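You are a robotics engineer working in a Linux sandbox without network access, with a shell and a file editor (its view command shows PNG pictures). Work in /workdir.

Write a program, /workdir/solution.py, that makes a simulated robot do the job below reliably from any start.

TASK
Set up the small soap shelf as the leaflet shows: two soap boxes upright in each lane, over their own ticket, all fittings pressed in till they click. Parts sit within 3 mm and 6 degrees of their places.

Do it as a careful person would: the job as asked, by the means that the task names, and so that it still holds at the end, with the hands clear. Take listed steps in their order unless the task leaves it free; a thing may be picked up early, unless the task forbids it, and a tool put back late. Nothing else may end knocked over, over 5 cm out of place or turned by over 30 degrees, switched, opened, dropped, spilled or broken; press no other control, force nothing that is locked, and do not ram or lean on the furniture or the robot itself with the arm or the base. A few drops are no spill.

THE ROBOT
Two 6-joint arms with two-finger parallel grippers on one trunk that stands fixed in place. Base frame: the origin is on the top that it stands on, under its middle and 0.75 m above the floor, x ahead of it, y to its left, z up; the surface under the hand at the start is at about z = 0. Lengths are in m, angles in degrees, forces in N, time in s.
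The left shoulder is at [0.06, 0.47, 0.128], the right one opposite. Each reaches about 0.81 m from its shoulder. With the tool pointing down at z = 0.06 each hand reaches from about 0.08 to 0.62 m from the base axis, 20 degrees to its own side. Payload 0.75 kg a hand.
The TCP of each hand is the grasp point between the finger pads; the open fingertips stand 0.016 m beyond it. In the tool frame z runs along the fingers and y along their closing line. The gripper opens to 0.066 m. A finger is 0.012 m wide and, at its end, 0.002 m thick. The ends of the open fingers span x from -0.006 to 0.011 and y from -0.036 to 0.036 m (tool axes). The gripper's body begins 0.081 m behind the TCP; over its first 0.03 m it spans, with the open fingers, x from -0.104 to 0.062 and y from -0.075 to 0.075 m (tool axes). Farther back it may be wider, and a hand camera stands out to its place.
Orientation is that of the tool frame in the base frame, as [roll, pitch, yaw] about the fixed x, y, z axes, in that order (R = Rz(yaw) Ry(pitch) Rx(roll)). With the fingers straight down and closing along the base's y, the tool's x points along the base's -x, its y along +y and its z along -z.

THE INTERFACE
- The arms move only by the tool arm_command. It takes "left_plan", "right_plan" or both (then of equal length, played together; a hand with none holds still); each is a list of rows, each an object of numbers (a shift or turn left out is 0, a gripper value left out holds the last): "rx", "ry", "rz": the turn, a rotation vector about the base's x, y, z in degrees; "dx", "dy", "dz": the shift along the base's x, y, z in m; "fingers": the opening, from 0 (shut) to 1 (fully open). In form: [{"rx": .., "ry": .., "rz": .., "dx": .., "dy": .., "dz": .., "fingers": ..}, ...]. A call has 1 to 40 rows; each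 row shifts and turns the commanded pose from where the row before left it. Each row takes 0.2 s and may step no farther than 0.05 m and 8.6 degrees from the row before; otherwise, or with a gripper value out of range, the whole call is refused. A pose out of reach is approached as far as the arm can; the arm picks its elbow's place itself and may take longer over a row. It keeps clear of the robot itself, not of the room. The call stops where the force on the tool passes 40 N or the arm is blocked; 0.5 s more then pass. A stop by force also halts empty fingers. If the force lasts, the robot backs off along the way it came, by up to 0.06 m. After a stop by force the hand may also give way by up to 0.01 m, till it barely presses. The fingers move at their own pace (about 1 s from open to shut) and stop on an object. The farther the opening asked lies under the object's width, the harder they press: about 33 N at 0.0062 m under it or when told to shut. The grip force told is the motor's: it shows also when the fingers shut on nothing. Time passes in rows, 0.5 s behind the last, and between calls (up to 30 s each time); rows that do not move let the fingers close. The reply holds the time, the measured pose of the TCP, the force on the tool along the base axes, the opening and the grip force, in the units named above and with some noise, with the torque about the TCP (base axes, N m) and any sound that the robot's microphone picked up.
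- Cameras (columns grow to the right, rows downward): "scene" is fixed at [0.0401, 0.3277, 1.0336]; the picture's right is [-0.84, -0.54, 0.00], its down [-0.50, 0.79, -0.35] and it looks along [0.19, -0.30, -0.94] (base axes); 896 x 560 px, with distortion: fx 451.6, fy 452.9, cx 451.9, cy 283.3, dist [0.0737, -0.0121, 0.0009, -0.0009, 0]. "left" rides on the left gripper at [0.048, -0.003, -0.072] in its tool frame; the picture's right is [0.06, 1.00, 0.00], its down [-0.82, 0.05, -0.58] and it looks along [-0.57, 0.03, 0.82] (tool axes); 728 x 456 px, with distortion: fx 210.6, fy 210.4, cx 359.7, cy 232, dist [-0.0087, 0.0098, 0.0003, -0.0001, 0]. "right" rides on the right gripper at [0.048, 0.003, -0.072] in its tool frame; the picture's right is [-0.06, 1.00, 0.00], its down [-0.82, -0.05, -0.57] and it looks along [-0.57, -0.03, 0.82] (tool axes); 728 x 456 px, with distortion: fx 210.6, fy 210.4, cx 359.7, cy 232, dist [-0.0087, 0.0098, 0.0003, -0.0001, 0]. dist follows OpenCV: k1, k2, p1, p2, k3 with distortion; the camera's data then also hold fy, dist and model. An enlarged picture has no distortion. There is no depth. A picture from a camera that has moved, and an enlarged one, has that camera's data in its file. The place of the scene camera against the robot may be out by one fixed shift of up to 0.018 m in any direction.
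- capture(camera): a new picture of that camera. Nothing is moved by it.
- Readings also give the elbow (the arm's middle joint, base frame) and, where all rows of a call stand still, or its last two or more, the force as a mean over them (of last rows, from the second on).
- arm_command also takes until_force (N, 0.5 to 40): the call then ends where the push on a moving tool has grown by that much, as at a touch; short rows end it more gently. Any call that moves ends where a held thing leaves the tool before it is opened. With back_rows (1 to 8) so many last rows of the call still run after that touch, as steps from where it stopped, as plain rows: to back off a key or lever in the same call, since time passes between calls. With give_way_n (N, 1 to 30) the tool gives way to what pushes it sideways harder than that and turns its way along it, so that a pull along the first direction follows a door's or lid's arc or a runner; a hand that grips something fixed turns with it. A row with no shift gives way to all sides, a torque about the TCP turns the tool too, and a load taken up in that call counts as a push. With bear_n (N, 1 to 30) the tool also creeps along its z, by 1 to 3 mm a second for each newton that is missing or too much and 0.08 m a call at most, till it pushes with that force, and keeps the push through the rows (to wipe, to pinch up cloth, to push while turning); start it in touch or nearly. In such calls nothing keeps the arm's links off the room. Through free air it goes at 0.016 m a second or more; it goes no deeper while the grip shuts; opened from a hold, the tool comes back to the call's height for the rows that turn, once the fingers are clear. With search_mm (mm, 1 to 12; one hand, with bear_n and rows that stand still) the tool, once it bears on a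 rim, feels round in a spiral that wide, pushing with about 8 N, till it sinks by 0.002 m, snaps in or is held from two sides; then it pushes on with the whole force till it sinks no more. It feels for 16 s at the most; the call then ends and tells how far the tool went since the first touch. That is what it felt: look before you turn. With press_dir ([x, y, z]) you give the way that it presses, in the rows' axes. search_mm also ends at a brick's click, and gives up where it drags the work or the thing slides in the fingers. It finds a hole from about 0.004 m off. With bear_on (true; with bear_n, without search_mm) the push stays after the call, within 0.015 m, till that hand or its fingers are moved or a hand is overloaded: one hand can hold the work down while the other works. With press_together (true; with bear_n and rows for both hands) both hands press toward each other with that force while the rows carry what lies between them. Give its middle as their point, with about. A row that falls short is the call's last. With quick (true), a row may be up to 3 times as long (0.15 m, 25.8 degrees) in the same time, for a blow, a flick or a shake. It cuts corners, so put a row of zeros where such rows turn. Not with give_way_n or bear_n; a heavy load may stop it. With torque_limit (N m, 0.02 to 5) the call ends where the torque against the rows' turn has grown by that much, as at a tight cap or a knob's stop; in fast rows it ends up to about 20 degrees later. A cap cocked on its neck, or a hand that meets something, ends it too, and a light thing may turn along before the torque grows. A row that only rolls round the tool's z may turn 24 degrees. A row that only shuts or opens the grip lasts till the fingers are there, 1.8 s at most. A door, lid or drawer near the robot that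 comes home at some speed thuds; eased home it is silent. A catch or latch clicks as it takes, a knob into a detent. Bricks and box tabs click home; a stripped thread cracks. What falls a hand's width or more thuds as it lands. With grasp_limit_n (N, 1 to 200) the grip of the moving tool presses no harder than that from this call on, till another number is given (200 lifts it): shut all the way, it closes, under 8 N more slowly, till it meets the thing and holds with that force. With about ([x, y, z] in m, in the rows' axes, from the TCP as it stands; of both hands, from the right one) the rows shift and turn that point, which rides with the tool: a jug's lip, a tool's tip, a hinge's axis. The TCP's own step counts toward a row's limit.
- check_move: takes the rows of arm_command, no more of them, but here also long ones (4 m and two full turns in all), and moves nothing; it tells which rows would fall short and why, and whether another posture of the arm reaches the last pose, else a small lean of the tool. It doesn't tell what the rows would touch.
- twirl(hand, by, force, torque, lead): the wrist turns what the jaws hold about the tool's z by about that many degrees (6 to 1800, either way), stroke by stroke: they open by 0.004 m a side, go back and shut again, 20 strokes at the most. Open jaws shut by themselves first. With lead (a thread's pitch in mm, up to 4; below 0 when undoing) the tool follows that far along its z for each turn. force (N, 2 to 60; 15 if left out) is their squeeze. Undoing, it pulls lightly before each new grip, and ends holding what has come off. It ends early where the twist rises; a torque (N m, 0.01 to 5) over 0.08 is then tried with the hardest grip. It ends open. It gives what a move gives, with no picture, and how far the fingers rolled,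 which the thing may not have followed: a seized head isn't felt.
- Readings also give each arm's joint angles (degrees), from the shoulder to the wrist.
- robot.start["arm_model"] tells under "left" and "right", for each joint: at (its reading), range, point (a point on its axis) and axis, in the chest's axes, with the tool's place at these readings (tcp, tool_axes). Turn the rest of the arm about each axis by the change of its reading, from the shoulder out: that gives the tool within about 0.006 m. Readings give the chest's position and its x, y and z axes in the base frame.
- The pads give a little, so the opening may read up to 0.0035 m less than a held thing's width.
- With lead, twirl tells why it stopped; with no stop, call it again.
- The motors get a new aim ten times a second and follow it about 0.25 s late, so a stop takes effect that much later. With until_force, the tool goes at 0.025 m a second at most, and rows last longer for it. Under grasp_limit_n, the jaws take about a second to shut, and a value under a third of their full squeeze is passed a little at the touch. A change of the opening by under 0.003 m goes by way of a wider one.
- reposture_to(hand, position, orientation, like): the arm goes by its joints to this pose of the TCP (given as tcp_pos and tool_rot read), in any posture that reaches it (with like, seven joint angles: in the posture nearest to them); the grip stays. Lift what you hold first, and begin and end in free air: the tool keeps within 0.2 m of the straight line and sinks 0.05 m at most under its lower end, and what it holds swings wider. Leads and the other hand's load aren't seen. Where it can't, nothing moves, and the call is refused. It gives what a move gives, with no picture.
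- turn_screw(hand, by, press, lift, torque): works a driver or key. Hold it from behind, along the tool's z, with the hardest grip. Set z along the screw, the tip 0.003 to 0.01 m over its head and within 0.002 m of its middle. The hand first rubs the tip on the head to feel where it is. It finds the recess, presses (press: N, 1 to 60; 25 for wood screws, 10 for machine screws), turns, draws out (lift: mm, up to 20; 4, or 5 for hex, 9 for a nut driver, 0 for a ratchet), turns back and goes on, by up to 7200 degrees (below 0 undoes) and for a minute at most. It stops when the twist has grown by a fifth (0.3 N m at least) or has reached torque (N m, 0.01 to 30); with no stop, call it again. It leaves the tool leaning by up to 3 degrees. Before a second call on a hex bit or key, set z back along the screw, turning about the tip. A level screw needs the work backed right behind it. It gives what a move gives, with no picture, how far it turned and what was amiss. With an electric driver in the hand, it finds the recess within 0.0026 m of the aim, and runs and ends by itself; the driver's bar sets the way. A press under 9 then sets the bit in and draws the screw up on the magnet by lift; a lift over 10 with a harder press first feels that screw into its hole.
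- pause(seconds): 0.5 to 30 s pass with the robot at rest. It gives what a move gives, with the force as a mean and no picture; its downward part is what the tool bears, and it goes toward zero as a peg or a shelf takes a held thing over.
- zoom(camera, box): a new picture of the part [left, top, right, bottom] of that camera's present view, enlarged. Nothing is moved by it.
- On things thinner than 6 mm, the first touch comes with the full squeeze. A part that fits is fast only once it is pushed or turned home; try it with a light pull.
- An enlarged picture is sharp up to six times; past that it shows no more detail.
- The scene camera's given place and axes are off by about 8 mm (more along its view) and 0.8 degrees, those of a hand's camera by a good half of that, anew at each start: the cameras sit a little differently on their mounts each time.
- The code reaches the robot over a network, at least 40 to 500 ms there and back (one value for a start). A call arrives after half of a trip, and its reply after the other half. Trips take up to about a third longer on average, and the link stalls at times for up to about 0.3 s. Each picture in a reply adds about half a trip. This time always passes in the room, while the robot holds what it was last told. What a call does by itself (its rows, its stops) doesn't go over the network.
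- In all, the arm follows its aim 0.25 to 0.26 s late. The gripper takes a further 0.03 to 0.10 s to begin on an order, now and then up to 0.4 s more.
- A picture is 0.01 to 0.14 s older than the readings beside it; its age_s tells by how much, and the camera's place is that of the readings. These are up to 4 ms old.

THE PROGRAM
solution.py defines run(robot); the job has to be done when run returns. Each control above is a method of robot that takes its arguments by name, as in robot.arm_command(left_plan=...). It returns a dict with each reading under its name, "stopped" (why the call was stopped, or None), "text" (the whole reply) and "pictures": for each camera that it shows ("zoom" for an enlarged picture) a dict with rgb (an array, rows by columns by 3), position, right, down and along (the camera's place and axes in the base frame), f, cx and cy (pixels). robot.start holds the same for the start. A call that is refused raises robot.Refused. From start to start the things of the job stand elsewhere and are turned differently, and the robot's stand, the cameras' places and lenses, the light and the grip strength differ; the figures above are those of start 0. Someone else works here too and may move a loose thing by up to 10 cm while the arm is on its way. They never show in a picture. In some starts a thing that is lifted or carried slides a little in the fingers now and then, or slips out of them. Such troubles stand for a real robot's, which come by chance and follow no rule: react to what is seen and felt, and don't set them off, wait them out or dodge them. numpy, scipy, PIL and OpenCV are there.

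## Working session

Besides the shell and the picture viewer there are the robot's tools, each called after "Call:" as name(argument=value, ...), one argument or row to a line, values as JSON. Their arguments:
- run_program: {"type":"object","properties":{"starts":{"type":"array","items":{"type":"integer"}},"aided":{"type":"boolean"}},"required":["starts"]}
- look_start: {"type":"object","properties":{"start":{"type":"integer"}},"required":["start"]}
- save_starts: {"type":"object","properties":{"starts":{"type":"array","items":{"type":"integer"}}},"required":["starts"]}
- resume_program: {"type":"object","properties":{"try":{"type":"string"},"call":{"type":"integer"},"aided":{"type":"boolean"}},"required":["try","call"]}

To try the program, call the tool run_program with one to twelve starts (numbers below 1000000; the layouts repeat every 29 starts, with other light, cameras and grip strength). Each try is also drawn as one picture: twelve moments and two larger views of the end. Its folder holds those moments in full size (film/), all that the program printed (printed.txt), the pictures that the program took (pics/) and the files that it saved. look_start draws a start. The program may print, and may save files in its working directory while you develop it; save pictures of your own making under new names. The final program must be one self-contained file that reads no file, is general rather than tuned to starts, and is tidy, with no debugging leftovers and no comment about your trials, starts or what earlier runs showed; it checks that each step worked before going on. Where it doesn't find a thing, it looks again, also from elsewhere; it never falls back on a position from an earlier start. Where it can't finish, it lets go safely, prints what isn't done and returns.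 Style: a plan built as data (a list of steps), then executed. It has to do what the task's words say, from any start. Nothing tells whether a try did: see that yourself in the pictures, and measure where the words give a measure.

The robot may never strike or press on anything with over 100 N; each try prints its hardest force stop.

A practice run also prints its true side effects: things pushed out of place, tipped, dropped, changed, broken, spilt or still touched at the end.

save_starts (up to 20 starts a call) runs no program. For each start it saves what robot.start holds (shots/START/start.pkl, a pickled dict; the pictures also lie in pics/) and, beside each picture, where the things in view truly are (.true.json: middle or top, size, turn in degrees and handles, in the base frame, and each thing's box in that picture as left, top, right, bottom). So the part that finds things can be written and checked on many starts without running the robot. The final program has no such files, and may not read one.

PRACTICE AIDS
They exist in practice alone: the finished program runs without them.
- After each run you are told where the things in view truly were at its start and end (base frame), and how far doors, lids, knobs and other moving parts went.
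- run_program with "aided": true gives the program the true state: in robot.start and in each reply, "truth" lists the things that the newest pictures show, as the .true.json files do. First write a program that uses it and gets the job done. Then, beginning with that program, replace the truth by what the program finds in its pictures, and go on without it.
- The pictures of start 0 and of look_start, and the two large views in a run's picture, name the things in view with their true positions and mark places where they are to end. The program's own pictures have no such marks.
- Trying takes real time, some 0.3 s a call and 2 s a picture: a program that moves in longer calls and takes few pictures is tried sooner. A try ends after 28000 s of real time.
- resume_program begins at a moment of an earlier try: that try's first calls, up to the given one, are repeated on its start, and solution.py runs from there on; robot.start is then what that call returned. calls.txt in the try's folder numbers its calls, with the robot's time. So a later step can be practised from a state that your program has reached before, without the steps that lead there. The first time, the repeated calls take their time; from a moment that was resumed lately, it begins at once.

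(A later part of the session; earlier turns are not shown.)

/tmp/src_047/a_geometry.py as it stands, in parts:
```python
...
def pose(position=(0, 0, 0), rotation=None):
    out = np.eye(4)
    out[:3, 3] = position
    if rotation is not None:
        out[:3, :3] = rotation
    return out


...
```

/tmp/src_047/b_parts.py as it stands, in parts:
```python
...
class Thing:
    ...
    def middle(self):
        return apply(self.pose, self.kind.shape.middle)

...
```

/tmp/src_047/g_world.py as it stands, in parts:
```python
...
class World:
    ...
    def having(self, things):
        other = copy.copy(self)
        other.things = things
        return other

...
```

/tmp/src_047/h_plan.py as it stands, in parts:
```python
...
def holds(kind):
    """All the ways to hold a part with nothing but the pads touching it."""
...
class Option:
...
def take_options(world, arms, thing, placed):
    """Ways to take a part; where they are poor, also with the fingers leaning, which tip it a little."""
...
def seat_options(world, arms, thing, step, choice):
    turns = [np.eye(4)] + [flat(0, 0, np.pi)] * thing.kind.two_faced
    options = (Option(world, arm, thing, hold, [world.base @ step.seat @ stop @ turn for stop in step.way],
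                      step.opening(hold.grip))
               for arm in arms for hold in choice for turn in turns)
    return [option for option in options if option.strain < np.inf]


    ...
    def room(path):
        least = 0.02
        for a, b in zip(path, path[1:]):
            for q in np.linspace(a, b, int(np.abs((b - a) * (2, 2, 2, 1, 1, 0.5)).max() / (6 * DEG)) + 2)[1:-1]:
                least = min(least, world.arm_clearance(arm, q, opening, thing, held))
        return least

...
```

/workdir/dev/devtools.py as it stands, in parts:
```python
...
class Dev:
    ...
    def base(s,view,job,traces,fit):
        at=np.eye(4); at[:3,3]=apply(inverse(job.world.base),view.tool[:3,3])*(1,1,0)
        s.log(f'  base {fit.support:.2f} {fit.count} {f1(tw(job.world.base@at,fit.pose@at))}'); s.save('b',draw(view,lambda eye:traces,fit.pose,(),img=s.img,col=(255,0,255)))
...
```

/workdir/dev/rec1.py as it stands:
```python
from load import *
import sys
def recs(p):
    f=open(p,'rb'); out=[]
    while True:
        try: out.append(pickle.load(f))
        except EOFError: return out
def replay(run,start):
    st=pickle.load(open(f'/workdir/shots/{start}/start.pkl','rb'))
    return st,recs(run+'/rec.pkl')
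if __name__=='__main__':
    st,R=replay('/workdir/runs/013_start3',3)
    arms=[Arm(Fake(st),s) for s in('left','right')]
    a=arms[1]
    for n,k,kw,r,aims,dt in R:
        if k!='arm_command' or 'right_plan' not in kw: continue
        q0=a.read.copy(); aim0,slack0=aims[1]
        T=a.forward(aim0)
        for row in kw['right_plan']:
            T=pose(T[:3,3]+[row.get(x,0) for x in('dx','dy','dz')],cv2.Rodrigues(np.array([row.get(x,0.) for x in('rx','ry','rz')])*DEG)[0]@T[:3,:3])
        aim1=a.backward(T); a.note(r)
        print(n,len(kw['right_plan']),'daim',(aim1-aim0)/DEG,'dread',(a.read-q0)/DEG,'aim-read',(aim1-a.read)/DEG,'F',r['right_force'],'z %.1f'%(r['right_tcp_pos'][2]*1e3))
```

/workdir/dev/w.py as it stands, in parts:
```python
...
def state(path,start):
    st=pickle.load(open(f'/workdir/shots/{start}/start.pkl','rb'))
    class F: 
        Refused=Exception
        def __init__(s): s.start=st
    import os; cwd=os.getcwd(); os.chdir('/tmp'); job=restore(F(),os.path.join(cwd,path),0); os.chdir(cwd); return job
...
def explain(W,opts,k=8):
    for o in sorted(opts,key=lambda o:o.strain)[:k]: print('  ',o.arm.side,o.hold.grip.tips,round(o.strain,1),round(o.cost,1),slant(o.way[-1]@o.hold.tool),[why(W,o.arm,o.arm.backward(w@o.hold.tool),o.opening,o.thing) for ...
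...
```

```bash
cd /workdir; cat src/g_world.py; cat src/f_find.py
```

```text
# ---------------------------------------------------------------- what stands on the table

CELL = 5 * MM
CELL_X, CELL_Y, CELL_Z = (np.arange(*span, CELL) for span in ((-0.06, 0.86), (-0.7, 0.86), (0, 0.15)))
CELLS = np.stack(np.meshgrid(CELL_X, CELL_Y, [0.0], indexing="ij"), -1)[:, :, 0]
STAND = Shape(
    [prism(arc((0, 0), 55, 0, 315, 8), (0, 60), 2), block((-200, 32), both(32), (0, 600))]
    + [solid for y in both(SHOULDER[1] / MM) for solid in (
        prism(arc((SHOULDER[0] / MM, y), 108, 22.5, 337.5, 8), (0, 22), 2),
        prism(arc((SHOULDER[0] / MM, y), 96, 22.5, 337.5, 8), (0, 160), 2))], spacing=12 * MM)


def room(back, left, foot, span):
    """The two walls, and the leaflet that leans back from its foot (mm)."""
    return Shape([block((back, back + 100), (-900, left), (0, 700)),
                  block((-300, back), (left, left + 100), (0, 700)),
                  prism([(foot, 0), (foot + 140, 265), (back, 265), (back, 0)], span, 1)], spacing=12 * MM)


def table_counts(views, points):
    """In how many pictures the table shows at each point, or behind it."""
    counts = np.zeros(points.shape[:-1], int)
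    for view in views:
        pixels = view.project(points)
        near = np.linalg.norm(points - view.pose[:3, 3], axis=-1) < 0.7
        counts += near & view.sees(pixels) & pick_pixels(~grown(~view.mask("table"), 1), pixels)
    return counts


def bare_cells(views):
    return cv2.morphologyEx(np.uint8(table_counts(views, CELLS) > 0), cv2.MORPH_OPEN, np.ones((3, 3))) > 0


class World:
    """The room, the base and the parts, as far as they are known."""

    def __init__(self):
        self.room = room(630, 585, 440, (-300, 350))        # the space that is safe until it is seen
        self.base, self.things = None, []
        self.clutter = np.zeros((0, 3))
        self.mishaps = []                                   # the tool's poses at which a move has failed

    @property
    def fixed(self):
        base = [] if self.base is None else [(BASE, self.base)]
        return [(self.room, np.eye(4)), (STAND, np.eye(4))] + base

    @property
    def loose(self):
        return [thing for thing in self.things if not thing.fitted]

    def near(self, point, besides=None, reach=0.2):
        return [thing for thing in self.things
                if thing is not besides and np.linalg.norm(thing.middle - point) < reach]

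    def add(self, thing):
        """Take in a part that is found late, and so was taken for clutter."""
        self.things.append(thing)
        self.clutter = self.clutter[thing.kind.shape.distance(apply(inverse(thing.pose), self.clutter)) > 0.03]

    def having(self, things):
        other = copy.copy(self)
        other.things = things
        return other

    def at_turn_of(self, kind):
        """The last step for a kind of part, and the world as it will be by then."""
        index = max(k for k, step in enumerate(PLAN) if step.kind is kind)
        left = [thing for thing in self.loose if any(step.kind is thing.kind for step in PLAN[index:])]
        return PLAN[index], self.having(
            left + [Thing(step.kind, self.base @ step.seat, True) for step in PLAN[:index]])

    def measure_room(self, views):
        """The walls and the leaflet stand where the bare table ends."""
        bare = bare_cells(views)
        left = np.median(np.where(bare, CELL_Y, 0).max(1)[(CELL_X > 0.25) & (CELL_X < 0.6)])
        ends = np.where(bare, CELL_X[:, None], 0).max(0)
        within = (CELL_Y > -0.45) & (CELL_Y < left - 0.05)
        back = np.percentile(ends[within], 75)
        short = np.r_[0, within & (ends < back - 0.1), 0]
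        runs = np.flatnonzero(np.diff(short)).reshape(-1, 2)
        first, last = max(runs, key=lambda run: run[1] - run[0], default=(0, 1))
        self.room = room(back / MM, left / MM, np.percentile(ends[first:last], 70) / MM,
                         CELL_Y[[first, last]] / MM)

    def measure_clutter(self, views):
        """Whatever else hides the table is in the way too."""
        bodies = self.fixed + [thing.body for thing in self.things]
        hidden = np.zeros(CELLS.shape[:2], int)
        for view in views:
            pixels = view.project(CELLS)
            hidden += view.sees(pixels) & ~pick_pixels(grown(view.paint(bodies), 3), pixels)
        spots = CELLS[cv2.morphologyEx(np.uint8((hidden > 1) & ~bare_cells(views)), cv2.MORPH_OPEN,
                                       np.ones((2, 2))) > 0]
        for shape, placed in bodies:
            spots = spots[shape.distance(apply(inverse(placed), spots + (0, 0, CELL))) > 0.02]
        self.clutter = (spots[:, None] + CELL_Z[:, None] * (0, 0, 1)).reshape(-1, 3)
        self.carve(views)

    def carve(self, views):
        """There is no clutter where a view of the table passes, and none that floats."""
        points = self.clutter[table_counts(views, self.clutter) == 0]
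        cells = tuple(np.rint((points - CELLS[0, 0]) / CELL).astype(int).T)
        filled = np.zeros((len(CELL_X), len(CELL_Y), len(CELL_Z)), bool)
        filled[cells] = True
        heaps = label(filled, np.ones((3, 3, 3)))[0]
        self.clutter = points[np.isin(heaps[cells], heaps[..., 0])]

    def clearance(self, body, ignore=None, table=True):
        """How much room a placed shape has beyond the margin that each neighbour calls for."""
        shape, placed = body
        margins = zip(self.fixed, (10 * MM, 8 * MM, 1 * MM))
        margins = [*margins, *((thing.body, (1 if thing.fitted else 4) * MM)
                               for thing in self.things if thing is not ignore)]
        least = min(gap(body, other) - margin for other, margin in margins)
        if table:
            least = min(least, apply(placed, shape.corners)[:, 2].min() - 2 * MM)
        near = self.clutter[(np.abs(self.clutter - placed[:3, 3]) < 0.2).all(1)]
        return min(least, shape.nearest(apply(inverse(placed), near), 0.03) - 6 * MM)

    def arm_clearance(self, arm, q, opening, ignore=None, held=None):
        """The same for an arm, whose gripper must also keep off its links.

        With held, the part that is ignored is in the hand, at that pose in the tool's frame."""
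        tool, (elbow, corner) = arm.forward(q), arm.elbow(q)
        wrist = tool[:3, 3] - tool[:3, 2] * HAND
        links = np.vstack([np.linspace(arm.shoulder, elbow, 10),
                           np.linspace(elbow, wrist + unit(elbow - wrist) * 0.105, 8)])
        hand = gripper(opening)
        bodies = [(hand, tool)] + ([] if held is None else [(ignore.kind.shape, tool @ held)])
        return min(*(self.clearance(body, ignore) for body in bodies),
                   self.room.nearest(np.r_[links, [corner]], 0.1) - 0.045,
                   hand.nearest(apply(inverse(tool), links), 0.1) - 0.025)
# ---------------------------------------------------------------- finding loose parts

SURE = 0.86                 # a score that leaves no doubt


def nearest_views(views, point, count=8):
    """The pictures that show a point from nearest."""
    near = sorted((view for view in views if view.sees(view.project(point))),
                  key=lambda view: np.linalg.norm(view.pose[:3, 3] - point))
    return [view for view in near[:count] if np.linalg.norm(view.pose[:3, 3] - point) < 0.55]


def blobs(view, colour, fixed, things, on_table=True):
    """Patches of a colour that nothing known explains, each with how promising it is."""
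    unknown = ~grown(view.paint([thing.body for thing in things] + fixed * (colour == "white")), 3)
    patch = cv2.morphologyEx(np.uint8(view.mask(colour) & unknown), cv2.MORPH_CLOSE, np.ones((3, 3)))
    count, labels, stats, centres = cv2.connectedComponentsWithStats(patch)
    for k in np.flatnonzero(stats[1:, 4] > 25) + 1:
        at = view.ground(centres[k], 0.02)
        far = np.linalg.norm(at - view.pose[:3, 3])
        pixel = far / view.focal[0] * view.rays(centres[k]).dot(view.rays(centres[k])) ** -0.75
        free = all(shape.distance(apply(inverse(placed), at + (0, 0, 0.01))) > 0 for shape, placed in fixed)
        if free and far < 0.5 and 1e-4 < stats[k, 4] * pixel ** 2 < 0.012:
            blob = labels == k
            round_it = view.mask("table")[grown(blob, 5) & ~grown(blob, 2)].mean()
            if round_it > 0.15 or not on_table:
                yield round_it - 2 * far, view, blob, centres[k]


def guesses(view, blob, centre, kinds, floor=0.0, count=4):
    """The things, resting at some height, whose silhouettes fit a blob best."""
    x, y, wide, high = cv2.boundingRect(np.uint8(blob))
    half = int(0.9 * max(wide, high)) + 6
    corner, scale = np.int32(centre) - half, 32 / half
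    window = np.array([[scale, 0, 0], [0, scale, 0]]) - np.c_[np.zeros((2, 2)), (corner - 0.5) * scale + 0.5]
    own, table = (cv2.warpAffine(np.float32(m), window, (64, 64)) for m in (blob, view.mask("table")))
    found = []
    for kind in kinds:
        for rest in kind.rests:
            middle = apply(rest, kind.shape.middle) + (0, 0, floor)
            at = view.ground(centre, middle[2])
            options = []
            for yaw in np.arange(0, 180 if kind.two_faced and rest is kind.rests[0] else 360, 12) * DEG:
                placed = flat(*at[:2], yaw, floor) @ pose(middle * (-1, -1, 0)) @ rest
                shade = np.float32(view.paint([(kind.shape, placed)], corner, (64, 64), scale))
                hit, miss = (cv2.matchTemplate(np.pad(m, 10), shade, cv2.TM_CCORR) for m in (own, table))
                overlap = hit / (own.sum() + 0.7 * miss + 0.3 * (shade.sum() - hit))
                row, column = np.unravel_index(overlap.argmax(), overlap.shape)
                moved = view.ground(centre + (np.array([column, row]) - 10) / scale, middle[2]) - at
                options.append((overlap.max(), Thing(kind, shifted(placed, moved))))
            values = np.array([value for value, _ in options])
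            peaks = (values >= np.roll(values, 1)) & (values >= np.roll(values, -1))
            found += [(value + 0.08 * (rest is kind.rests[0]), thing)
                      for (value, thing), peak in zip(options, peaks) if peak and value > 0.45]
    return [thing for _, thing in sorted(found, key=lambda item: -item[0])[:count]]


def agreement(views, thing, others, unseen=0.0):
    """How well the pictures bear a thing out, from 0 to 1; near to unseen where others hide it."""
    near = [other.body for other in others if np.linalg.norm(other.middle - thing.middle) < 0.2]
    scores, weights = [], []
    for view in views:
        pixels = view.project(apply(thing.pose, thing.kind.shape.corners))
        low, high = np.clip(np.int32([pixels.min(0) - 12, pixels.max(0) + 12]), 0, view.size)
        if (high - low).min() < 4:
            continue
        window = np.s_[low[1]:high[1], low[0]:high[0]]
        far = np.linalg.norm(thing.middle - view.pose[:3, 3])
        shown = ~view.blind[window] & ~grown(view.paint(near, low, high - low), 1)
        shade = view.paint([thing.body], low, high - low) > 0
        step = int(np.clip(MM * view.focal[0] / far, 1, 3))
        inside, ring = shade & shown, grown(shade, 4 * step) & ~grown(shade, step) & shown
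        if inside.sum() > 20 and ring.any():
            own, table = view.mask(thing.kind.colour)[window], view.mask("table")[window]
            hit, miss = own[inside].mean(), table[inside].mean()
            scores.append(hit / (0.3 + 0.7 * (hit + miss)) * (1 - 0.8 * own[ring].mean()))
            weights.append(inside.sum() / shade.sum() / far)
    return (np.dot(scores, weights) + 0.5 * unseen) / (sum(weights) + 0.5)


def best_guess(views, patch, kinds, things):
    """The thing that explains a blob best in all the pictures, and its score."""
    best = (0.0, None)
    for thing in guesses(*patch, kinds):
        near = nearest_views(views, thing.middle)
        if agreement(near, thing, things) > 0.2:
            for reach, turn, step in ((21, 12, 3), (9, 3, 1.5)):
                thing.pose = slide_to_edges(near, thing.kind.traces, thing.pose, (),
                                            reach * MM, turn * DEG, step * MM)
            score = agreement(near, thing, things) + 0.03 * thing.upright
            best = max(best, (score, thing), key=lambda item: item[0])
    return best


def wanting(things):
    return [kind for kind in KINDS if sum(thing.kind is kind for thing in things) < kind.count]


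def find_things(views, fixed, others, least=0.65):
    """The parts that the pictures show besides the others, each with its score."""
    found, doubtful = {}, {}

    def keep(thing, score):
        if all(gap(thing.body, body) > -5 * MM for body in fixed + [t.body for t in [*others, *found]]):
            found[thing] = score

    for colour in dict.fromkeys(kind.colour for kind in KINDS):
        patches = [patch for view in views for patch in blobs(view, colour, fixed, others)]
        tried = np.zeros((0, 3))
        for _, view, blob, centre in sorted(patches, key=lambda patch: -patch[0]):
            things, at = [*others, *found], view.ground(centre, 0.02)
            if (grown(view.paint([thing.body for thing in things]), 3)[blob].mean() > 0.5
                    or (np.linalg.norm(tried - at, axis=1) < 0.05).sum() > 3):
                continue
            score, thing = best_guess(views, (view, blob, centre),
                                      [kind for kind in KINDS if kind.colour == colour], things)
            if score > SURE:
                keep(thing, score)
            else:
                tried = np.vstack([tried, at])
                if score > least:
                    doubtful[thing] = score
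    for thing in sorted(doubtful, key=doubtful.get, reverse=True):
        things = [*others, *found]
        if thing.kind in wanting(things) and agreement(nearest_views(views, thing.middle), thing, things) > least:
            keep(thing, doubtful[thing])
    return found


# ---------------------------------------------------------------- finding a part that has moved or fallen

def tumbled(views, eye, guess, things):
    """Poses like a guess for a thing that may lean on others or lie on top of them, with their scores."""
    kind, middle, ray = guess.kind, guess.kind.shape.middle, guess.middle - eye
    start = max((Thing(kind, shifted(guess.pose, ray * up / ray[2])) for up in np.arange(-0.01, 0.05, 0.01)),
                key=lambda thing: agreement(views, thing, things))
    if agreement(views, start, things) < 0.3:
        return
    hiders = [thing for thing in things if np.linalg.norm(thing.middle - start.middle) < 0.15]
    for tilt in [(0, 0), *arc((0, 0), 30 * DEG, 0, 270, 4)]:
        axis = np.r_[tilt, 0] @ start.pose[:3, :3]
        tilted = start.pose @ pose(middle) @ from_twist(np.r_[0, 0, 0, axis]) @ pose(-middle)
        fit = fit_edges(views, kind.traces, tilted, spread(20 * MM, 30 * DEG, about=middle), hiders,
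                        (14, 14, 10, 7, 5, 3, 2, 1.5))
        thing = Thing(kind, fit.pose)
        yield (agreement(views, thing, things) + fit.support) / 2, thing


def settled(thing):
    """The same thing at rest on the table, if it very nearly is."""
    shape = thing.kind.shape
    for rest in shape.rests:
        up = thing.pose[:3, :3] @ rest[2, :3]
        placed = pose(thing.middle) @ from_twist(np.r_[0, 0, 0, np.cross(up, (0, 0, 1))])
        placed = placed @ pose(rotation=thing.pose[:3, :3]) @ pose(-shape.middle)
        lowest = apply(placed, shape.corners)[:, 2].min()
        if up[2] > math.cos(6 * DEG) and abs(lowest) < 5 * MM:
            return Thing(thing.kind, raised(placed, -lowest))
    return thing


def right_way_up(views, box):
    """A box turned as its label tells, whose upper half bears the bold name; none if in doubt."""
    across, heights = np.meshgrid(np.arange(-16, 17, 2), np.arange(5, 47.1, 0.5))
    evidence = 1.6 * box.pose[2, 2]
    for view in views:
        facing = unit(apply(inverse(box.pose), view.pose[:3, 3]) - box.kind.shape.middle)[1]
        pixels = view.project(apply(box.pose, np.dstack([across, 0 * across + 15 * np.sign(facing), heights]) * MM))
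        if abs(facing) > 0.25 and view.sees(pixels).all():
            pale = sample(view.rgb, pixels).min(2).mean(1)
            blank = cv2.morphologyEx(pale[None], cv2.MORPH_CLOSE, np.ones((1, 21)))[0]
            above = heights[:, 0] - heights[np.convolve(blank, np.ones(51), "same").argmax(), 0]
            evidence += (blank - pale) @ (np.clip(above / 3, -1, 1) * (abs(above) < 11)) / (blank.max() + 1)
    if abs(evidence) > 1.4:
        return box if evidence > 0 else Thing(box.kind, box.pose @ pose(2 * box.kind.shape.middle, rot_y(np.pi)))


def find_fallen(views, fixed, others, kind):
    """A part of some kind that the pictures show besides the others, however it lies; none if in doubt."""
    best, tried = (0.66, None), np.zeros((0, 3))
    patches = [patch for view in views for patch in blobs(view, kind.colour, fixed, others, on_table=False)]
    for _, view, blob, centre in sorted(patches, key=lambda patch: -patch[0]):
        at = view.ground(centre, 0.02)
        if best[0] < 0.82 and len(tried) < 12 and (np.linalg.norm(tried - at, axis=1) < 0.05).sum() < 3:
            tried = np.vstack([tried, at])
            on_base = gap((kind.shape, pose(at)), fixed[-1]) < 0
            for guess in guesses(view, blob, centre, [kind], 0.04 * on_base):
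                for score, thing in tumbled(nearest_views(views, guess.middle), view.pose[:3, 3], guess, others):
                    DEV.tumbled(thing, score)
                    if score > best[0] and all(gap(thing.body, other.body) > -5 * MM for other in others):
                        best = (score, settled(thing))
    return best[1]


def find_changes(views, fixed, others):
    """The parts that have been moved or have fallen. Boxes are apt to end up leaning on something."""
    found = [thing for thing, score in find_things(views, fixed, others).items()
             if score > SURE or thing.kind not in BOXES.values()]
    for kind in wanting(others + found):
        found += filter(None, [find_fallen(views, fixed, others + found, kind)])
    return list(filter(None, (right_way_up(views, thing) if thing.kind in BOXES.values() else thing
                              for thing in found)))
```

```bash
cd /workdir/dev; ls ../runs/047_start67/*.pkl | grep state; cat > t90.py <<'E'
from w import *
job=state('../runs/047_start67/state496.pkl',67%29)
W=job.world
print('base',W.base[:3,3],np.degrees(np.arctan2(W.base[1,0],W.base[0,0])))
for t in W.loose: print(t.kind.name,np.round(t.middle*1000),np.round(np.degrees(np.arctan2(t.pose[1,0],t.pose[0,0]))),t.upright)
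print([s.corners.min(0).round(3) for s in [W.room]])
stops=[t for t in W.loose if t.kind is STOP]
far=max(stops,key=lambda t:t.middle[1])
oth=[t for t in stops if t is not far][0]
W2=W.having([t for t in W.things if t is not far]+[Thing(STOP,W.base@PLAN[14].seat,True)])
opts=take_options(W2,job.arms,oth,oth.pose)
print(len(opts)); explain(W2,opts,14)
print('seat'); so=seat_options(W2,job.arms,oth,PLAN[15],holds(STOP)); print(len(so)); explain(W2,so,14)
E
python3 t90.py
```

```text
../runs/047_start67/state100.pkl
../runs/047_start67/state116.pkl
../runs/047_start67/state133.pkl
../runs/047_start67/state150.pkl
../runs/047_start67/state167.pkl
../runs/047_start67/state184.pkl
../runs/047_start67/state200.pkl
../runs/047_start67/state218.pkl
../runs/047_start67/state246.pkl
../runs/047_start67/state259.pkl
../runs/047_start67/state276.pkl
../runs/047_start67/state304.pkl
../runs/047_start67/state337.pkl
../runs/047_start67/state355.pkl
../runs/047_start67/state384.pkl
../runs/047_start67/state402.pkl
../runs/047_start67/state431.pkl
../runs/047_start67/state479.pkl
../runs/047_start67/state496.pkl
../runs/047_start67/state81.pkl
base [0.4  0.17 0.  ] -87.56299900408163
lavender ticket [518. 291.  16.] -102.0 True
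olive ticket [229.  41.  16.] 12.0 True
orange ticket [514. 141.  16.] -87.0 True
flag [ 417. -289.   52.] 129.0 True
back stop [596. 619.  28.] -18.0 True
back stop [700. 456.  28.] -96.0 True
[array([-0.3, -0.9,  0. ])]
49
   left (0, 9, 37) 4.3 inf 20 [[('body0', 'room', 10), ('body2', 'room', -35)], [('body0', 'room', 10), ('body2', 'room', -23)]]
   left (14, -12.5, 40) 5.1 inf 17 [[('body2', 'room', -43)], [('body2', 'room', -28)]]
   left (14, -12.5, 40) 5.2 inf 19 [[('body2', 'room', -50), ('body3', 'room', 3)], [('body2', 'room', -34), ('body3', 'room', 6)]]
   left (14, -12.5, 40) 5.2 inf 19 [[('body1', 'room', -4), ('body3', 'room', 9)], [('body1', 'room', -4)]]
   left (0, 9, 37) 5.2 inf 21 [[('body0', 'room', -6), ('body2', 'room', -33)], [('body0', 'room', -6), ('body2', 'room', -21)]]
   left (14, -12.5, 40) 5.2 inf 17 [[('body0', 'room', 11), ('body1', 'room', 6)], [('body1', 'room', 6)]]
   left (14, -12.5, 40) 5.2 inf 16 [[('body0', 'room', 11), ('body2', 'room', -34)], [('body2', 'room', -16)]]
   left (14, -12.5, 40) 5.4 inf 22 [[('body1', 'room', -12), ('body3', 'room', -4)], [('body1', 'room', -12), ('body3', 'room', 1)]]
   left (14, -12.5, 40) 5.4 inf 22 [[('body0', 'room', 7), ('body2', 'room', -57), ('body3', 'room', -10)], [('body0', 'room', 7), ('body2', 'room', -36), ('body3', 'room', -2)]]
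   left (14, -12.5, 40) 5.5 inf 16 [[('body0', 'room', 10)], []]
   left (-14, -12.5, 40) 5.5 inf 17 [[('body0', 'room', 9)], []]
   left (14, -12.5, 40) 5.5 inf 17 [[('body0', 'room', 9), ('body2', 'room', -25)], [('body2', 'room', -11)]]
   left (-14, -12.5, 40) 5.6 inf 16 [[('body0', 'room', 7)], []]
   left (-14, -12.5, 40) 5.6 inf 19 [[('body0', 'room', 10)], []]
seat
82
   left (0, 7.5, 29) 0.1 0.2 5 [[], []]
   left (0, 9, 37) 0.4 0.4 5 [[], []]
   left (0, 7.5, 29) 0.4 0.4 0 [[], []]
   left (0, 9, 37) 0.4 0.4 10 [[], []]
   left (0, 9, 37) 0.5 0.6 5 [[], []]
   left (0, 7.5, 29) 0.5 0.8 0 [[], []]
   left (0, 7.5, 29) 0.6 1.1 10 [[], []]
   left (0, 9, 37) 0.6 0.9 15 [[], []]
   left (0, 9, 37) 0.7 1.3 10 [[], []]
   left (0, 9, 37) 0.7 0.7 0 [[], []]
   left (0, 9, 37) 0.8 0.8 0 [[], []]
   left (0, 0, 26) 0.8 inf 5 [[('fingers', 'orange box', -13)], []]
   left (0, 0, 26) 0.9 inf 10 [[('fingers', 'orange box', -13)], []]
   left (-14, -12.5, 40) 0.9 inf 5 [[('fingers', 'orange box', -9)], []]
```

View /workdir/runs/047_start67/film.png

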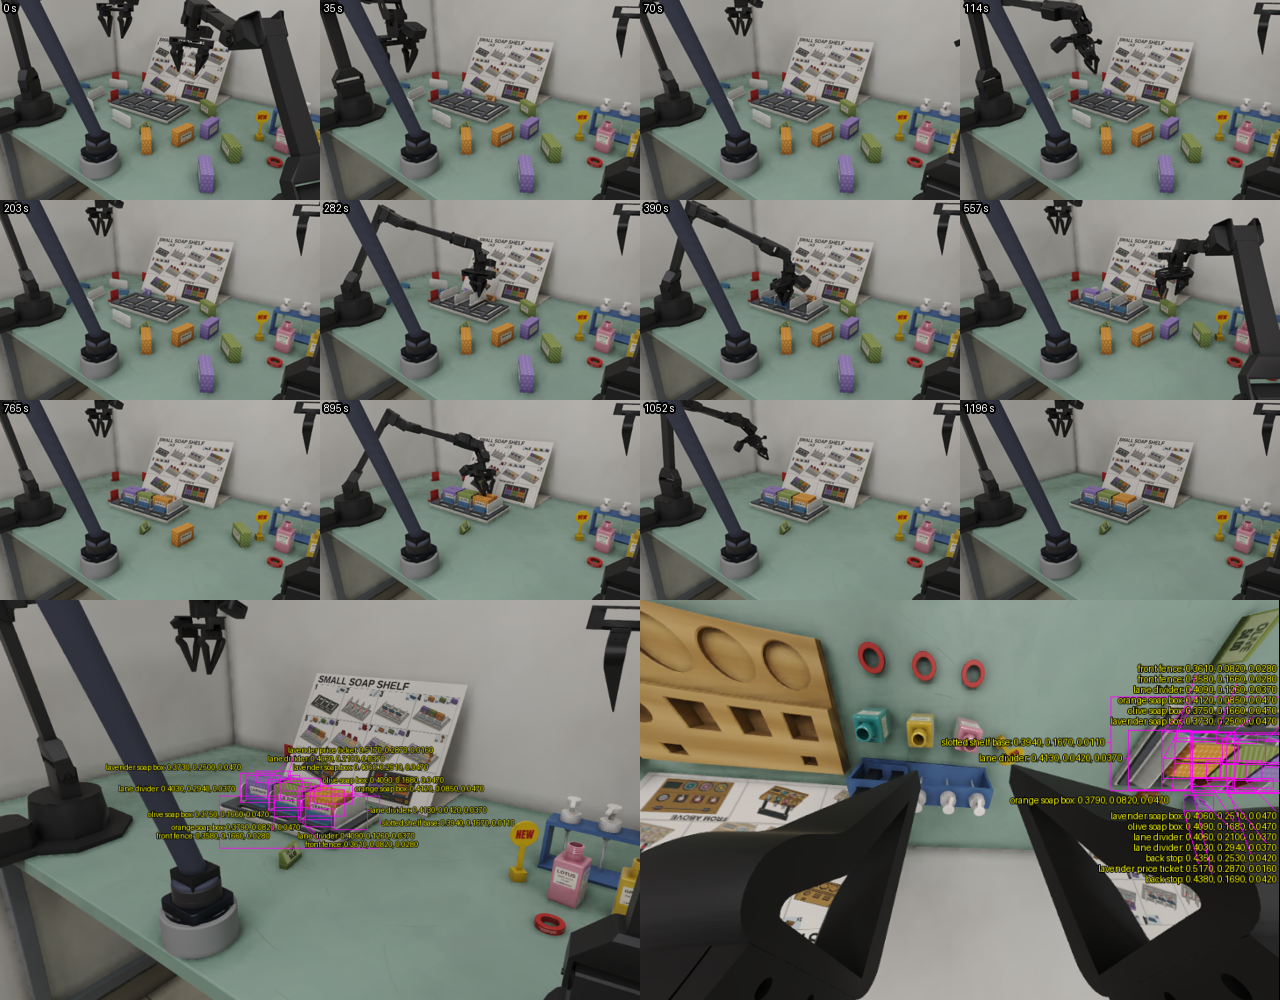

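```bash
cd /workdir/dev; cat >> t90.py <<'E'
for s in W.room.solids: print(np.round(s.corners.min(0)*1000) if hasattr(s,'corners') else s, np.round(s.corners.max(0)*1000) if hasattr(s,'corners') else '')
explain(W2,opts,49)
E
python3 t90.py | tail -52 | cut -c1-260; ls ../runs/047_start67/pics | tail -30; cat ../src/a_geometry.py | sed -n 1,225p
```

```text
[ 745. -900.    0.] [845. 755. 700.]
[-300.  755.    0.] [745. 855. 700.]
[555. -55.   0.] [745. 370. 265.]
   left (0, 9, 37) 4.3 inf 20 [[('body0', 'room', 10), ('body2', 'room', -35)], [('body0', 'room', 10), ('body2', 'room', -23)]]
   left (14, -12.5, 40) 5.1 inf 17 [[('body2', 'room', -43)], [('body2', 'room', -28)]]
   left (14, -12.5, 40) 5.2 inf 19 [[('body2', 'room', -50), ('body3', 'room', 3)], [('body2', 'room', -34), ('body3', 'room', 6)]]
   left (14, -12.5, 40) 5.2 inf 19 [[('body1', 'room', -4), ('body3', 'room', 9)], [('body1', 'room', -4)]]
   left (0, 9, 37) 5.2 inf 21 [[('body0', 'room', -6), ('body2', 'room', -33)], [('body0', 'room', -6), ('body2', 'room', -21)]]
   left (14, -12.5, 40) 5.2 inf 17 [[('body0', 'room', 11), ('body1', 'room', 6)], [('body1', 'room', 6)]]
   left (14, -12.5, 40) 5.2 inf 16 [[('body0', 'room', 11), ('body2', 'room', -34)], [('body2', 'room', -16)]]
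   left (14, -12.5, 40) 5.4 inf 22 [[('body1', 'room', -12), ('body3', 'room', -4)], [('body1', 'room', -12), ('body3', 'room', 1)]]
   left (14, -12.5, 40) 5.4 inf 22 [[('body0', 'room', 7), ('body2', 'room', -57), ('body3', 'room', -10)], [('body0', 'room', 7), ('body2', 'room', -36), ('body3', 'room', -2)]]
   left (14, -12.5, 40) 5.5 inf 16 [[('body0', 'room', 10)], []]
   left (-14, -12.5, 40) 5.5 inf 17 [[('body0', 'room', 9)], []]
   left (14, -12.5, 40) 5.5 inf 17 [[('body0', 'room', 9), ('body2', 'room', -25)], [('body2', 'room', -11)]]
   left (-14, -12.5, 40) 5.6 inf 16 [[('body0', 'room', 7)], []]
   left (-14, -12.5, 40) 5.6 inf 19 [[('body0', 'room', 10)], []]
   left (14, -12.5, 40) 5.7 inf 25 [[('body0', 'room', 3), ('body1', 'room', -20), ('body3', 'room', -14)], [('body0', 'room', 4), ('body1', 'room', -16), ('body3', 'room', -5)]]
   left (14, -12.5, 40) 5.7 inf 25 [[('body0', 'room', -4), ('body2', 'room', -61), ('body3', 'room', -20)], [('body0', 'room', -3), ('body2', 'room', -44), ('body3', 'room', -11)]]
   left (-14, -12.5, 40) 5.7 inf 16 [[('body0', 'room', 8), ('body2', 'room', -6)], [('body2', 'room', -6)]]
   left (-14, -12.5, 40) 5.8 inf 17 [[('body0', 'room', 9), ('body2', 'room', -17)], [('body2', 'room', -15)]]
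   left (-14, -12.5, 40) 5.9 inf 17 [[('body0', 'room', 6), ('body2', 'room', 3)], [('body2', 'room', 3)]]
   left (14, -12.5, 40) 5.9 inf 17 [[('body0', 'room', 8)], []]
   left (-14, -12.5, 40) 5.9 inf 17 [[('body0', 'room', 5)], []]
   left (14, -12.5, 40) 6.1 inf 19 [[('body0', 'room', 8), ('body2', 'room', -15)], [('body2', 'room', -5)]]
   left (-14, -12.5, 40) 6.4 inf 19 [[('body0', 'room', 5)], []]
   left (0, 9, 37) 6.4 inf 25 [[('body0', 'room', -23), ('body2', 'room', -31), ('body3', 'room', -2)], [('body0', 'room', -20), ('body2', 'room', -19), ('body3', 'room', 5)]]
   left (0, 9, 37) 6.5 inf 21 [[('body2', 'room', -37)], [('body2', 'room', -25)]]
   left (-14, -12.5, 40) 6.6 inf 19 [[('body0', 'room', 3)], []]
   left (0, 0, 26) 6.7 inf 19 [[('fingers', 'room', 7), ('body0', 'room', -1), ('body2', 'room', -43), ('body3', 'room', 10)], [('body0', 'room', 9), ('body2', 'room', -38)]]
   left (0, 0, 26) 6.7 inf 17 [[('fingers', 'room', 6), ('body0', 'room', -2), ('body2', 'room', -32)], [('body0', 'room', 8), ('body2', 'room', -30)]]
   left (0, 0, 26) 6.7 inf 19 [[('fingers', 'room', 7), ('body0', 'room', -1), ('body1', 'room', 9)], [('body0', 'room', 9), ('body1', 'room', 9)]]
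   left (0, 0, 26) 6.7 inf 17 [[('fingers', 'room', 6), ('body0', 'room', -2)], [('body0', 'room', 7)]]
   left (14, -12.5, 40) 6.8 inf 34 [[('fingers', 'room', 11), ('body0', 'room', -16), ('body1', 'room', -34), ('body3', 'room', -33)], [('fingers', 'room', 11), ('body0', 'room', -16), ('body1', 'room', -29), ('body3', 'room', -20)]]
   left (0, 0, 26) 6.8 inf 22 [[('fingers', 'room', 8), ('body0', 'room', 0), ('body1', 'room', 0), ('body3', 'room', 1)], [('body0', 'room', 10), ('body1', 'room', 1), ('body3', 'room', 9)]]
   left (0, 0, 26) 6.9 inf 22 [[('fingers', 'room', 8), ('body0', 'room', 0), ('body2', 'room', -52), ('body3', 'room', -5)], [('body0', 'room', 10), ('body2', 'room', -46), ('body3', 'room', 3)]]
   left (0, 0, 26) 6.9 inf 16 [[('fingers', 'room', 5), ('body0', 'room', -3), ('body2', 'room', -21)], [('fingers', 'room', 12), ('body0', 'room', 7), ('body2', 'room', -21)]]
   left (14, -12.5, 40) 7.0 inf 34 [[('fingers', 'room', 1), ('body0', 'room', -23), ('body2', 'room', -68), ('body3', 'room', -37)], [('fingers', 'room', 1), ('body0', 'room', -22), ('body2', 'room', -59), ('body3', 'room', -22)]]
   left (0, 0, 26) 7.1 inf 16 [[('fingers', 'room', 4), ('body0', 'room', -4)], [('fingers', 'room', 11), ('body0', 'room', 6)]]
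   left (0, 0, 26) 7.3 inf 25 [[('fingers', 'room', 8), ('body0', 'room', 1), ('body1', 'room', -8), ('body3', 'room', -12)], [('body0', 'room', 10), ('body1', 'room', -8), ('body3', 'room', -2)]]
   left (-14, -12.5, 40) 7.4 inf 22 [[('body0', 'room', 3)], []]
   left (0, 0, 26) 7.4 inf 25 [[('fingers', 'room', 8), ('body0', 'room', 1), ('body2', 'room', -57), ('body3', 'room', -17)], [('body0', 'room', 9), ('body2', 'room', -53), ('body3', 'room', -7)]]
   left (0, 0, 26) 7.4 inf 17 [[('fingers', 'room', 4), ('body0', 'room', -5), ('body2', 'room', -12)], [('fingers', 'room', 11), ('body0', 'room', 5), ('body2', 'room', -12)]]
   left (0, 0, 26) 7.7 inf 17 [[('fingers', 'room', 3), ('body0', 'room', -6)], [('fingers', 'room', 10), ('body0', 'room', 4)]]
   left (-14, -12.5, 40) 7.8 inf 22 [[('body0', 'room', 1)], [('body0', 'room', 11)]]
   left (0, 0, 26) 8.4 inf 19 [[('fingers', 'room', 3), ('body0', 'room', -6), ('body2', 'room', -3)], [('fingers', 'room', 10), ('body0', 'room', 3), ('body2', 'room', -2)]]
   left (0, 0, 26) 9.0 inf 19 [[('fingers', 'room', 1), ('body0', 'room', -7)], [('fingers', 'room', 9), ('body0', 'room', 2)]]
   left (0, 0, 26) 9.0 inf 34 [[('fingers', 'room', 7), ('body0', 'room', -3), ('body1', 'room', -22), ('body3', 'room', -33)], [('body0', 'room', -3), ('body1', 'room', -22), ('body3', 'room', -22)]]
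   left (-14, -12.5, 40) 9.1 inf 25 [[('body0', 'room', 1)], [('body0', 'room', 10)]]
   left (14, -12.5, 40) 9.3 inf 43 [[('fingers', 'room', -2), ('body0', 'room', -32), ('body1', 'room', -45), ('body2', 'room', -9), ('body3', 'room', -49)], [('fingers', 'room', -2), ('body0', 'room', -33), ('body1', 'room', -40), ('body2', 'room', 6), ('body
   left (0, 0, 26) 9.5 inf 34 [[('fingers', 'room', 7), ('body0', 'room', -10), ('body2', 'room', -59), ('body3', 'room', -39)], [('fingers', 'room', 12), ('body0', 'room', -10), ('body2', 'room', -55), ('body3', 'room', -25)]]
   left (14, -12.5, 40) 9.8 inf 43 [[('fingers', 'room', -11), ('body0', 'room', -37), ('body2', 'room', -63), ('body3', 'room', -52)], [('fingers', 'room', -11), ('body0', 'room', -37), ('body2', 'room', -65), ('body3', 'room', -35)]]
625_left.json
625_left.png
627_left.json
627_left.png
629_left.json
629_left.png
633_left.json
633_left.png
635_left.json
635_left.png
637_left.json
637_left.png
639_left.json
639_left.png
643_left.json
643_left.png
645_left.json
645_left.png
647_left.json
647_left.png
649_left.json
649_left.png
654_left.json
654_left.png
656_left.json
656_left.png
658_left.json
658_left.png
660_left.json
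660_left.png
import copy
import functools
import itertools
import math
import re
from dataclasses import dataclass

import cv2
import numpy as np
from scipy.ndimage import label
from scipy.optimize import least_squares
from scipy.spatial import ConvexHull, cKDTree
from scipy.spatial.transform import Rotation

MM = 1e-3
DEG = np.pi / 180


# ---------------------------------------------------------------- poses (4 x 4 matrices)

def pose(position=(0, 0, 0), rotation=None):
    out = np.eye(4)
    out[:3, 3] = position
    if rotation is not None:
        out[:3, :3] = rotation
    return out


def rot_x(a):
    return np.array([[1, 0, 0], [0, np.cos(a), -np.sin(a)], [0, np.sin(a), np.cos(a)]])


def rot_y(a):
    return np.array([[np.cos(a), 0, np.sin(a)], [0, 1, 0], [-np.sin(a), 0, np.cos(a)]])


def rot_z(a):
    return np.array([[np.cos(a), -np.sin(a), 0], [np.sin(a), np.cos(a), 0], [0, 0, 1]])


def flat(x, y, yaw=0.0, z=0.0):
    return pose((x, y, z), rot_z(yaw))


def inverse(p):
    return pose(-p[:3, :3].T @ p[:3, 3], p[:3, :3].T)


def apply(p, points):
    return np.asarray(points) @ p[:3, :3].T + p[:3, 3]


def from_twist(t):
    """The pose that shifts by t[:3] and turns by the rotation vector t[3:]."""
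    return pose(t[:3], cv2.Rodrigues(np.array(t[3:], float))[0])


def to_twist(p):
    return np.concatenate([p[:3, 3], rotation_vector(p[:3, :3])])


def rotation_vector(r):
    axis = np.array([r[2, 1] - r[1, 2], r[0, 2] - r[2, 0], r[1, 0] - r[0, 1]]) / 2
    sine, cosine = math.sqrt(axis @ axis), (r[0, 0] + r[1, 1] + r[2, 2] - 1) / 2
    if cosine < -0.9:
        return Rotation.from_matrix(r).as_rotvec()
    return axis * math.atan2(sine, cosine) / max(sine, 1e-15)


def turn_between(a, b):
    """The rotation vector, in the common frame, that turns pose a into pose b."""
    return rotation_vector(b[:3, :3] @ a[:3, :3].T)


def between(a, b, share):
    return a @ from_twist(to_twist(inverse(a) @ b) * share)


def yaw_of(p):
    return np.arctan2(p[1, 0], p[0, 0])


def wrap(a):
    return (a + np.pi) % (2 * np.pi) - np.pi


def unit(v):
    return v / np.maximum(np.linalg.norm(v, axis=-1, keepdims=True), 1e-12)


def shifted(p, shift):
    return pose(p[:3, 3] + shift, p[:3, :3])


def raised(p, height):
    return shifted(p, (0, 0, height))


def apart(a, b):
    """Distance and angle between two poses."""
    t = to_twist(inverse(a) @ b)
    return np.linalg.norm(t[:3]), np.linalg.norm(t[3:])


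# ---------------------------------------------------------------- solids

class Solid:
    """The convex hull of some corners (mm), with edges rounded by a radius (mm)."""

    def __init__(self, corners, rounding=0.0):
        self.corners = np.array(corners, float) * MM
        self.rounding = rounding * MM
        hull = ConvexHull(self.corners)
        _, first, face = np.unique(np.round(hull.equations * [1, 1, 1, 100], 4) + 0.0, axis=0,
                                   return_index=True, return_inverse=True)
        face = face.ravel()
        self.normals, self.offsets = hull.equations[first, :3], hull.equations[first, 3]
        self.edges = []
        for i, others in enumerate(hull.neighbors):
            for k, j in enumerate(others):
                if j > i and face[i] != face[j]:
                    a, b = self.corners[np.delete(hull.simplices[i], k)]
                    self.edges.append((a, b, self.normals[face[i]], self.normals[face[j]]))

    def distance(self, points):
        """A lower bound of each point's distance from the solid; negative inside."""
        return (points @ self.normals.T + self.offsets).max(-1)

    def entry(self, origin, rays, grow=0.0):
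        """How far along each ray (in lengths of it) the solid begins; inf for a miss."""
        rate = rays @ self.normals.T
        rate = np.where(np.abs(rate) < 1e-12, 1e-12, rate)
        at = -(self.normals @ origin + self.offsets - grow) / rate
        enter = np.where(rate < 0, at, -np.inf).max(1)
        leave = np.where(rate > 0, at, np.inf).min(1)
        return np.where((enter < leave) & (leave > 0), enter, np.inf)


def block(xs, ys, zs, rounding=0.0):
    return Solid(list(itertools.product(xs, ys, zs)), rounding)


def prism(profile, span, axis, rounding=0.0):
    """A profile in the two other axes, drawn along one axis."""
    return Solid([np.insert(np.array(p, float), axis, s) for p in profile for s in span], rounding)


def arc(centre, radius, begin, end, count):
    a = np.linspace(begin, end, count) * DEG
    return [tuple(p) for p in np.c_[np.cos(a), np.sin(a)] * radius + centre]


def both(half):
    return -half, half


class Shape:
    """A rigid thing made of solids."""

    def __init__(self, solids, spacing=1.5 * MM):
        self.solids = solids
        self.corners = np.vstack([s.corners for s in solids])
        self.middle = (self.corners.min(0) + self.corners.max(0)) / 2
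        self.half = self.corners.max(0) - self.middle
        self.radius = np.linalg.norm(self.corners - self.middle, axis=1).max()
        samples = []
        for solid in solids:
            for a, b, na, nb in solid.edges:
                count = int(np.linalg.norm(b - a) / spacing + 0.5)
                for k in range(count):
                    samples.append(np.r_[a + (b - a) * (k + 0.5) / count, unit(b - a), na, nb,
                                         solid.rounding])
        self.samples = np.array(samples)
        self.points = np.vstack([self.corners, self.samples[:, :3]])

    def distance(self, points):
        return np.min([s.distance(points) for s in self.solids], axis=0)

    def nearest(self, points, far):
        """The distance of the nearest of some points, up to far."""
        near = points[(np.abs(points - self.middle) < self.half + far).all(1)]
        return min(self.distance(near).min(), far) if len(near) else far

    def entry(self, origin, rays, grow=0.0):
        return np.min([s.entry(origin, rays, grow) for s in self.solids], axis=0)

    def rests(self):
        """The poses in which it can lie on the table, the upright one first."""
        low, high = self.corners.min(0), self.corners.max(0)
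        cells = np.stack(np.meshgrid(*(np.arange(a + MM / 2, b, MM) for a, b in zip(low, high))), -1)
        cells = cells.reshape(-1, 3)
        centre = cells[self.distance(cells) < 0].mean(0)
        hull, found = Solid(self.corners / MM), []
        for down, offset in sorted(zip(hull.normals, hull.offsets), key=lambda face: face[0][2]):
            height = -offset - down @ centre
            across = unit(np.cross(down, np.eye(3)[np.abs(down).argmin()]))
            axes = np.array([across, np.cross(across, down), -down])
            foot = centre + down * height + np.array(arc((0, 0), 0.2 * height, 0, 315, 8)) @ axes[:2]
            if hull.distance(foot).max() < 0.05 * MM:
                found.append(pose(-axes @ (centre + down * height), axes) if found else np.eye(4))
        return found

    def outline(self, eye):
        """Points on the silhouette seen from eye, and the outward direction at each."""
        sight = eye - self.samples[:, :3]
        rim = (self.samples[:, 6:9] * sight).sum(1) * (self.samples[:, 9:12] * sight).sum(1) < 0
        point, along, na, nb, rounding = np.split(self.samples[rim], (3, 6, 9, 12), axis=1)
        out = unit(np.cross(along, sight[rim]))
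        out *= np.sign((out * (na + nb)).sum(1))[:, None]
        point = point + rounding * (out - (na + nb) / (1 + (na * nb).sum(1))[:, None])
        shown = self.entry(eye, point - eye) > 1 - 2.5 * MM / np.linalg.norm(point - eye, axis=1)
        keep = shown & np.isinf(self.entry(eye, point + out * 0.9 * MM - eye))
        return point[keep], out[keep]


def gap(first, second, far=0.03):
    """About how far apart two placed shapes are, up to far; negative where they overlap."""
    least = far
    for (shape, placed), (other, where) in ((first, second), (second, first)):
        relative = inverse(where) @ placed
        if np.linalg.norm(apply(relative, shape.middle) - other.middle) > shape.radius + other.radius + far:
            break
        least = min(least, other.nearest(apply(relative, shape.points), far))
    return least
```

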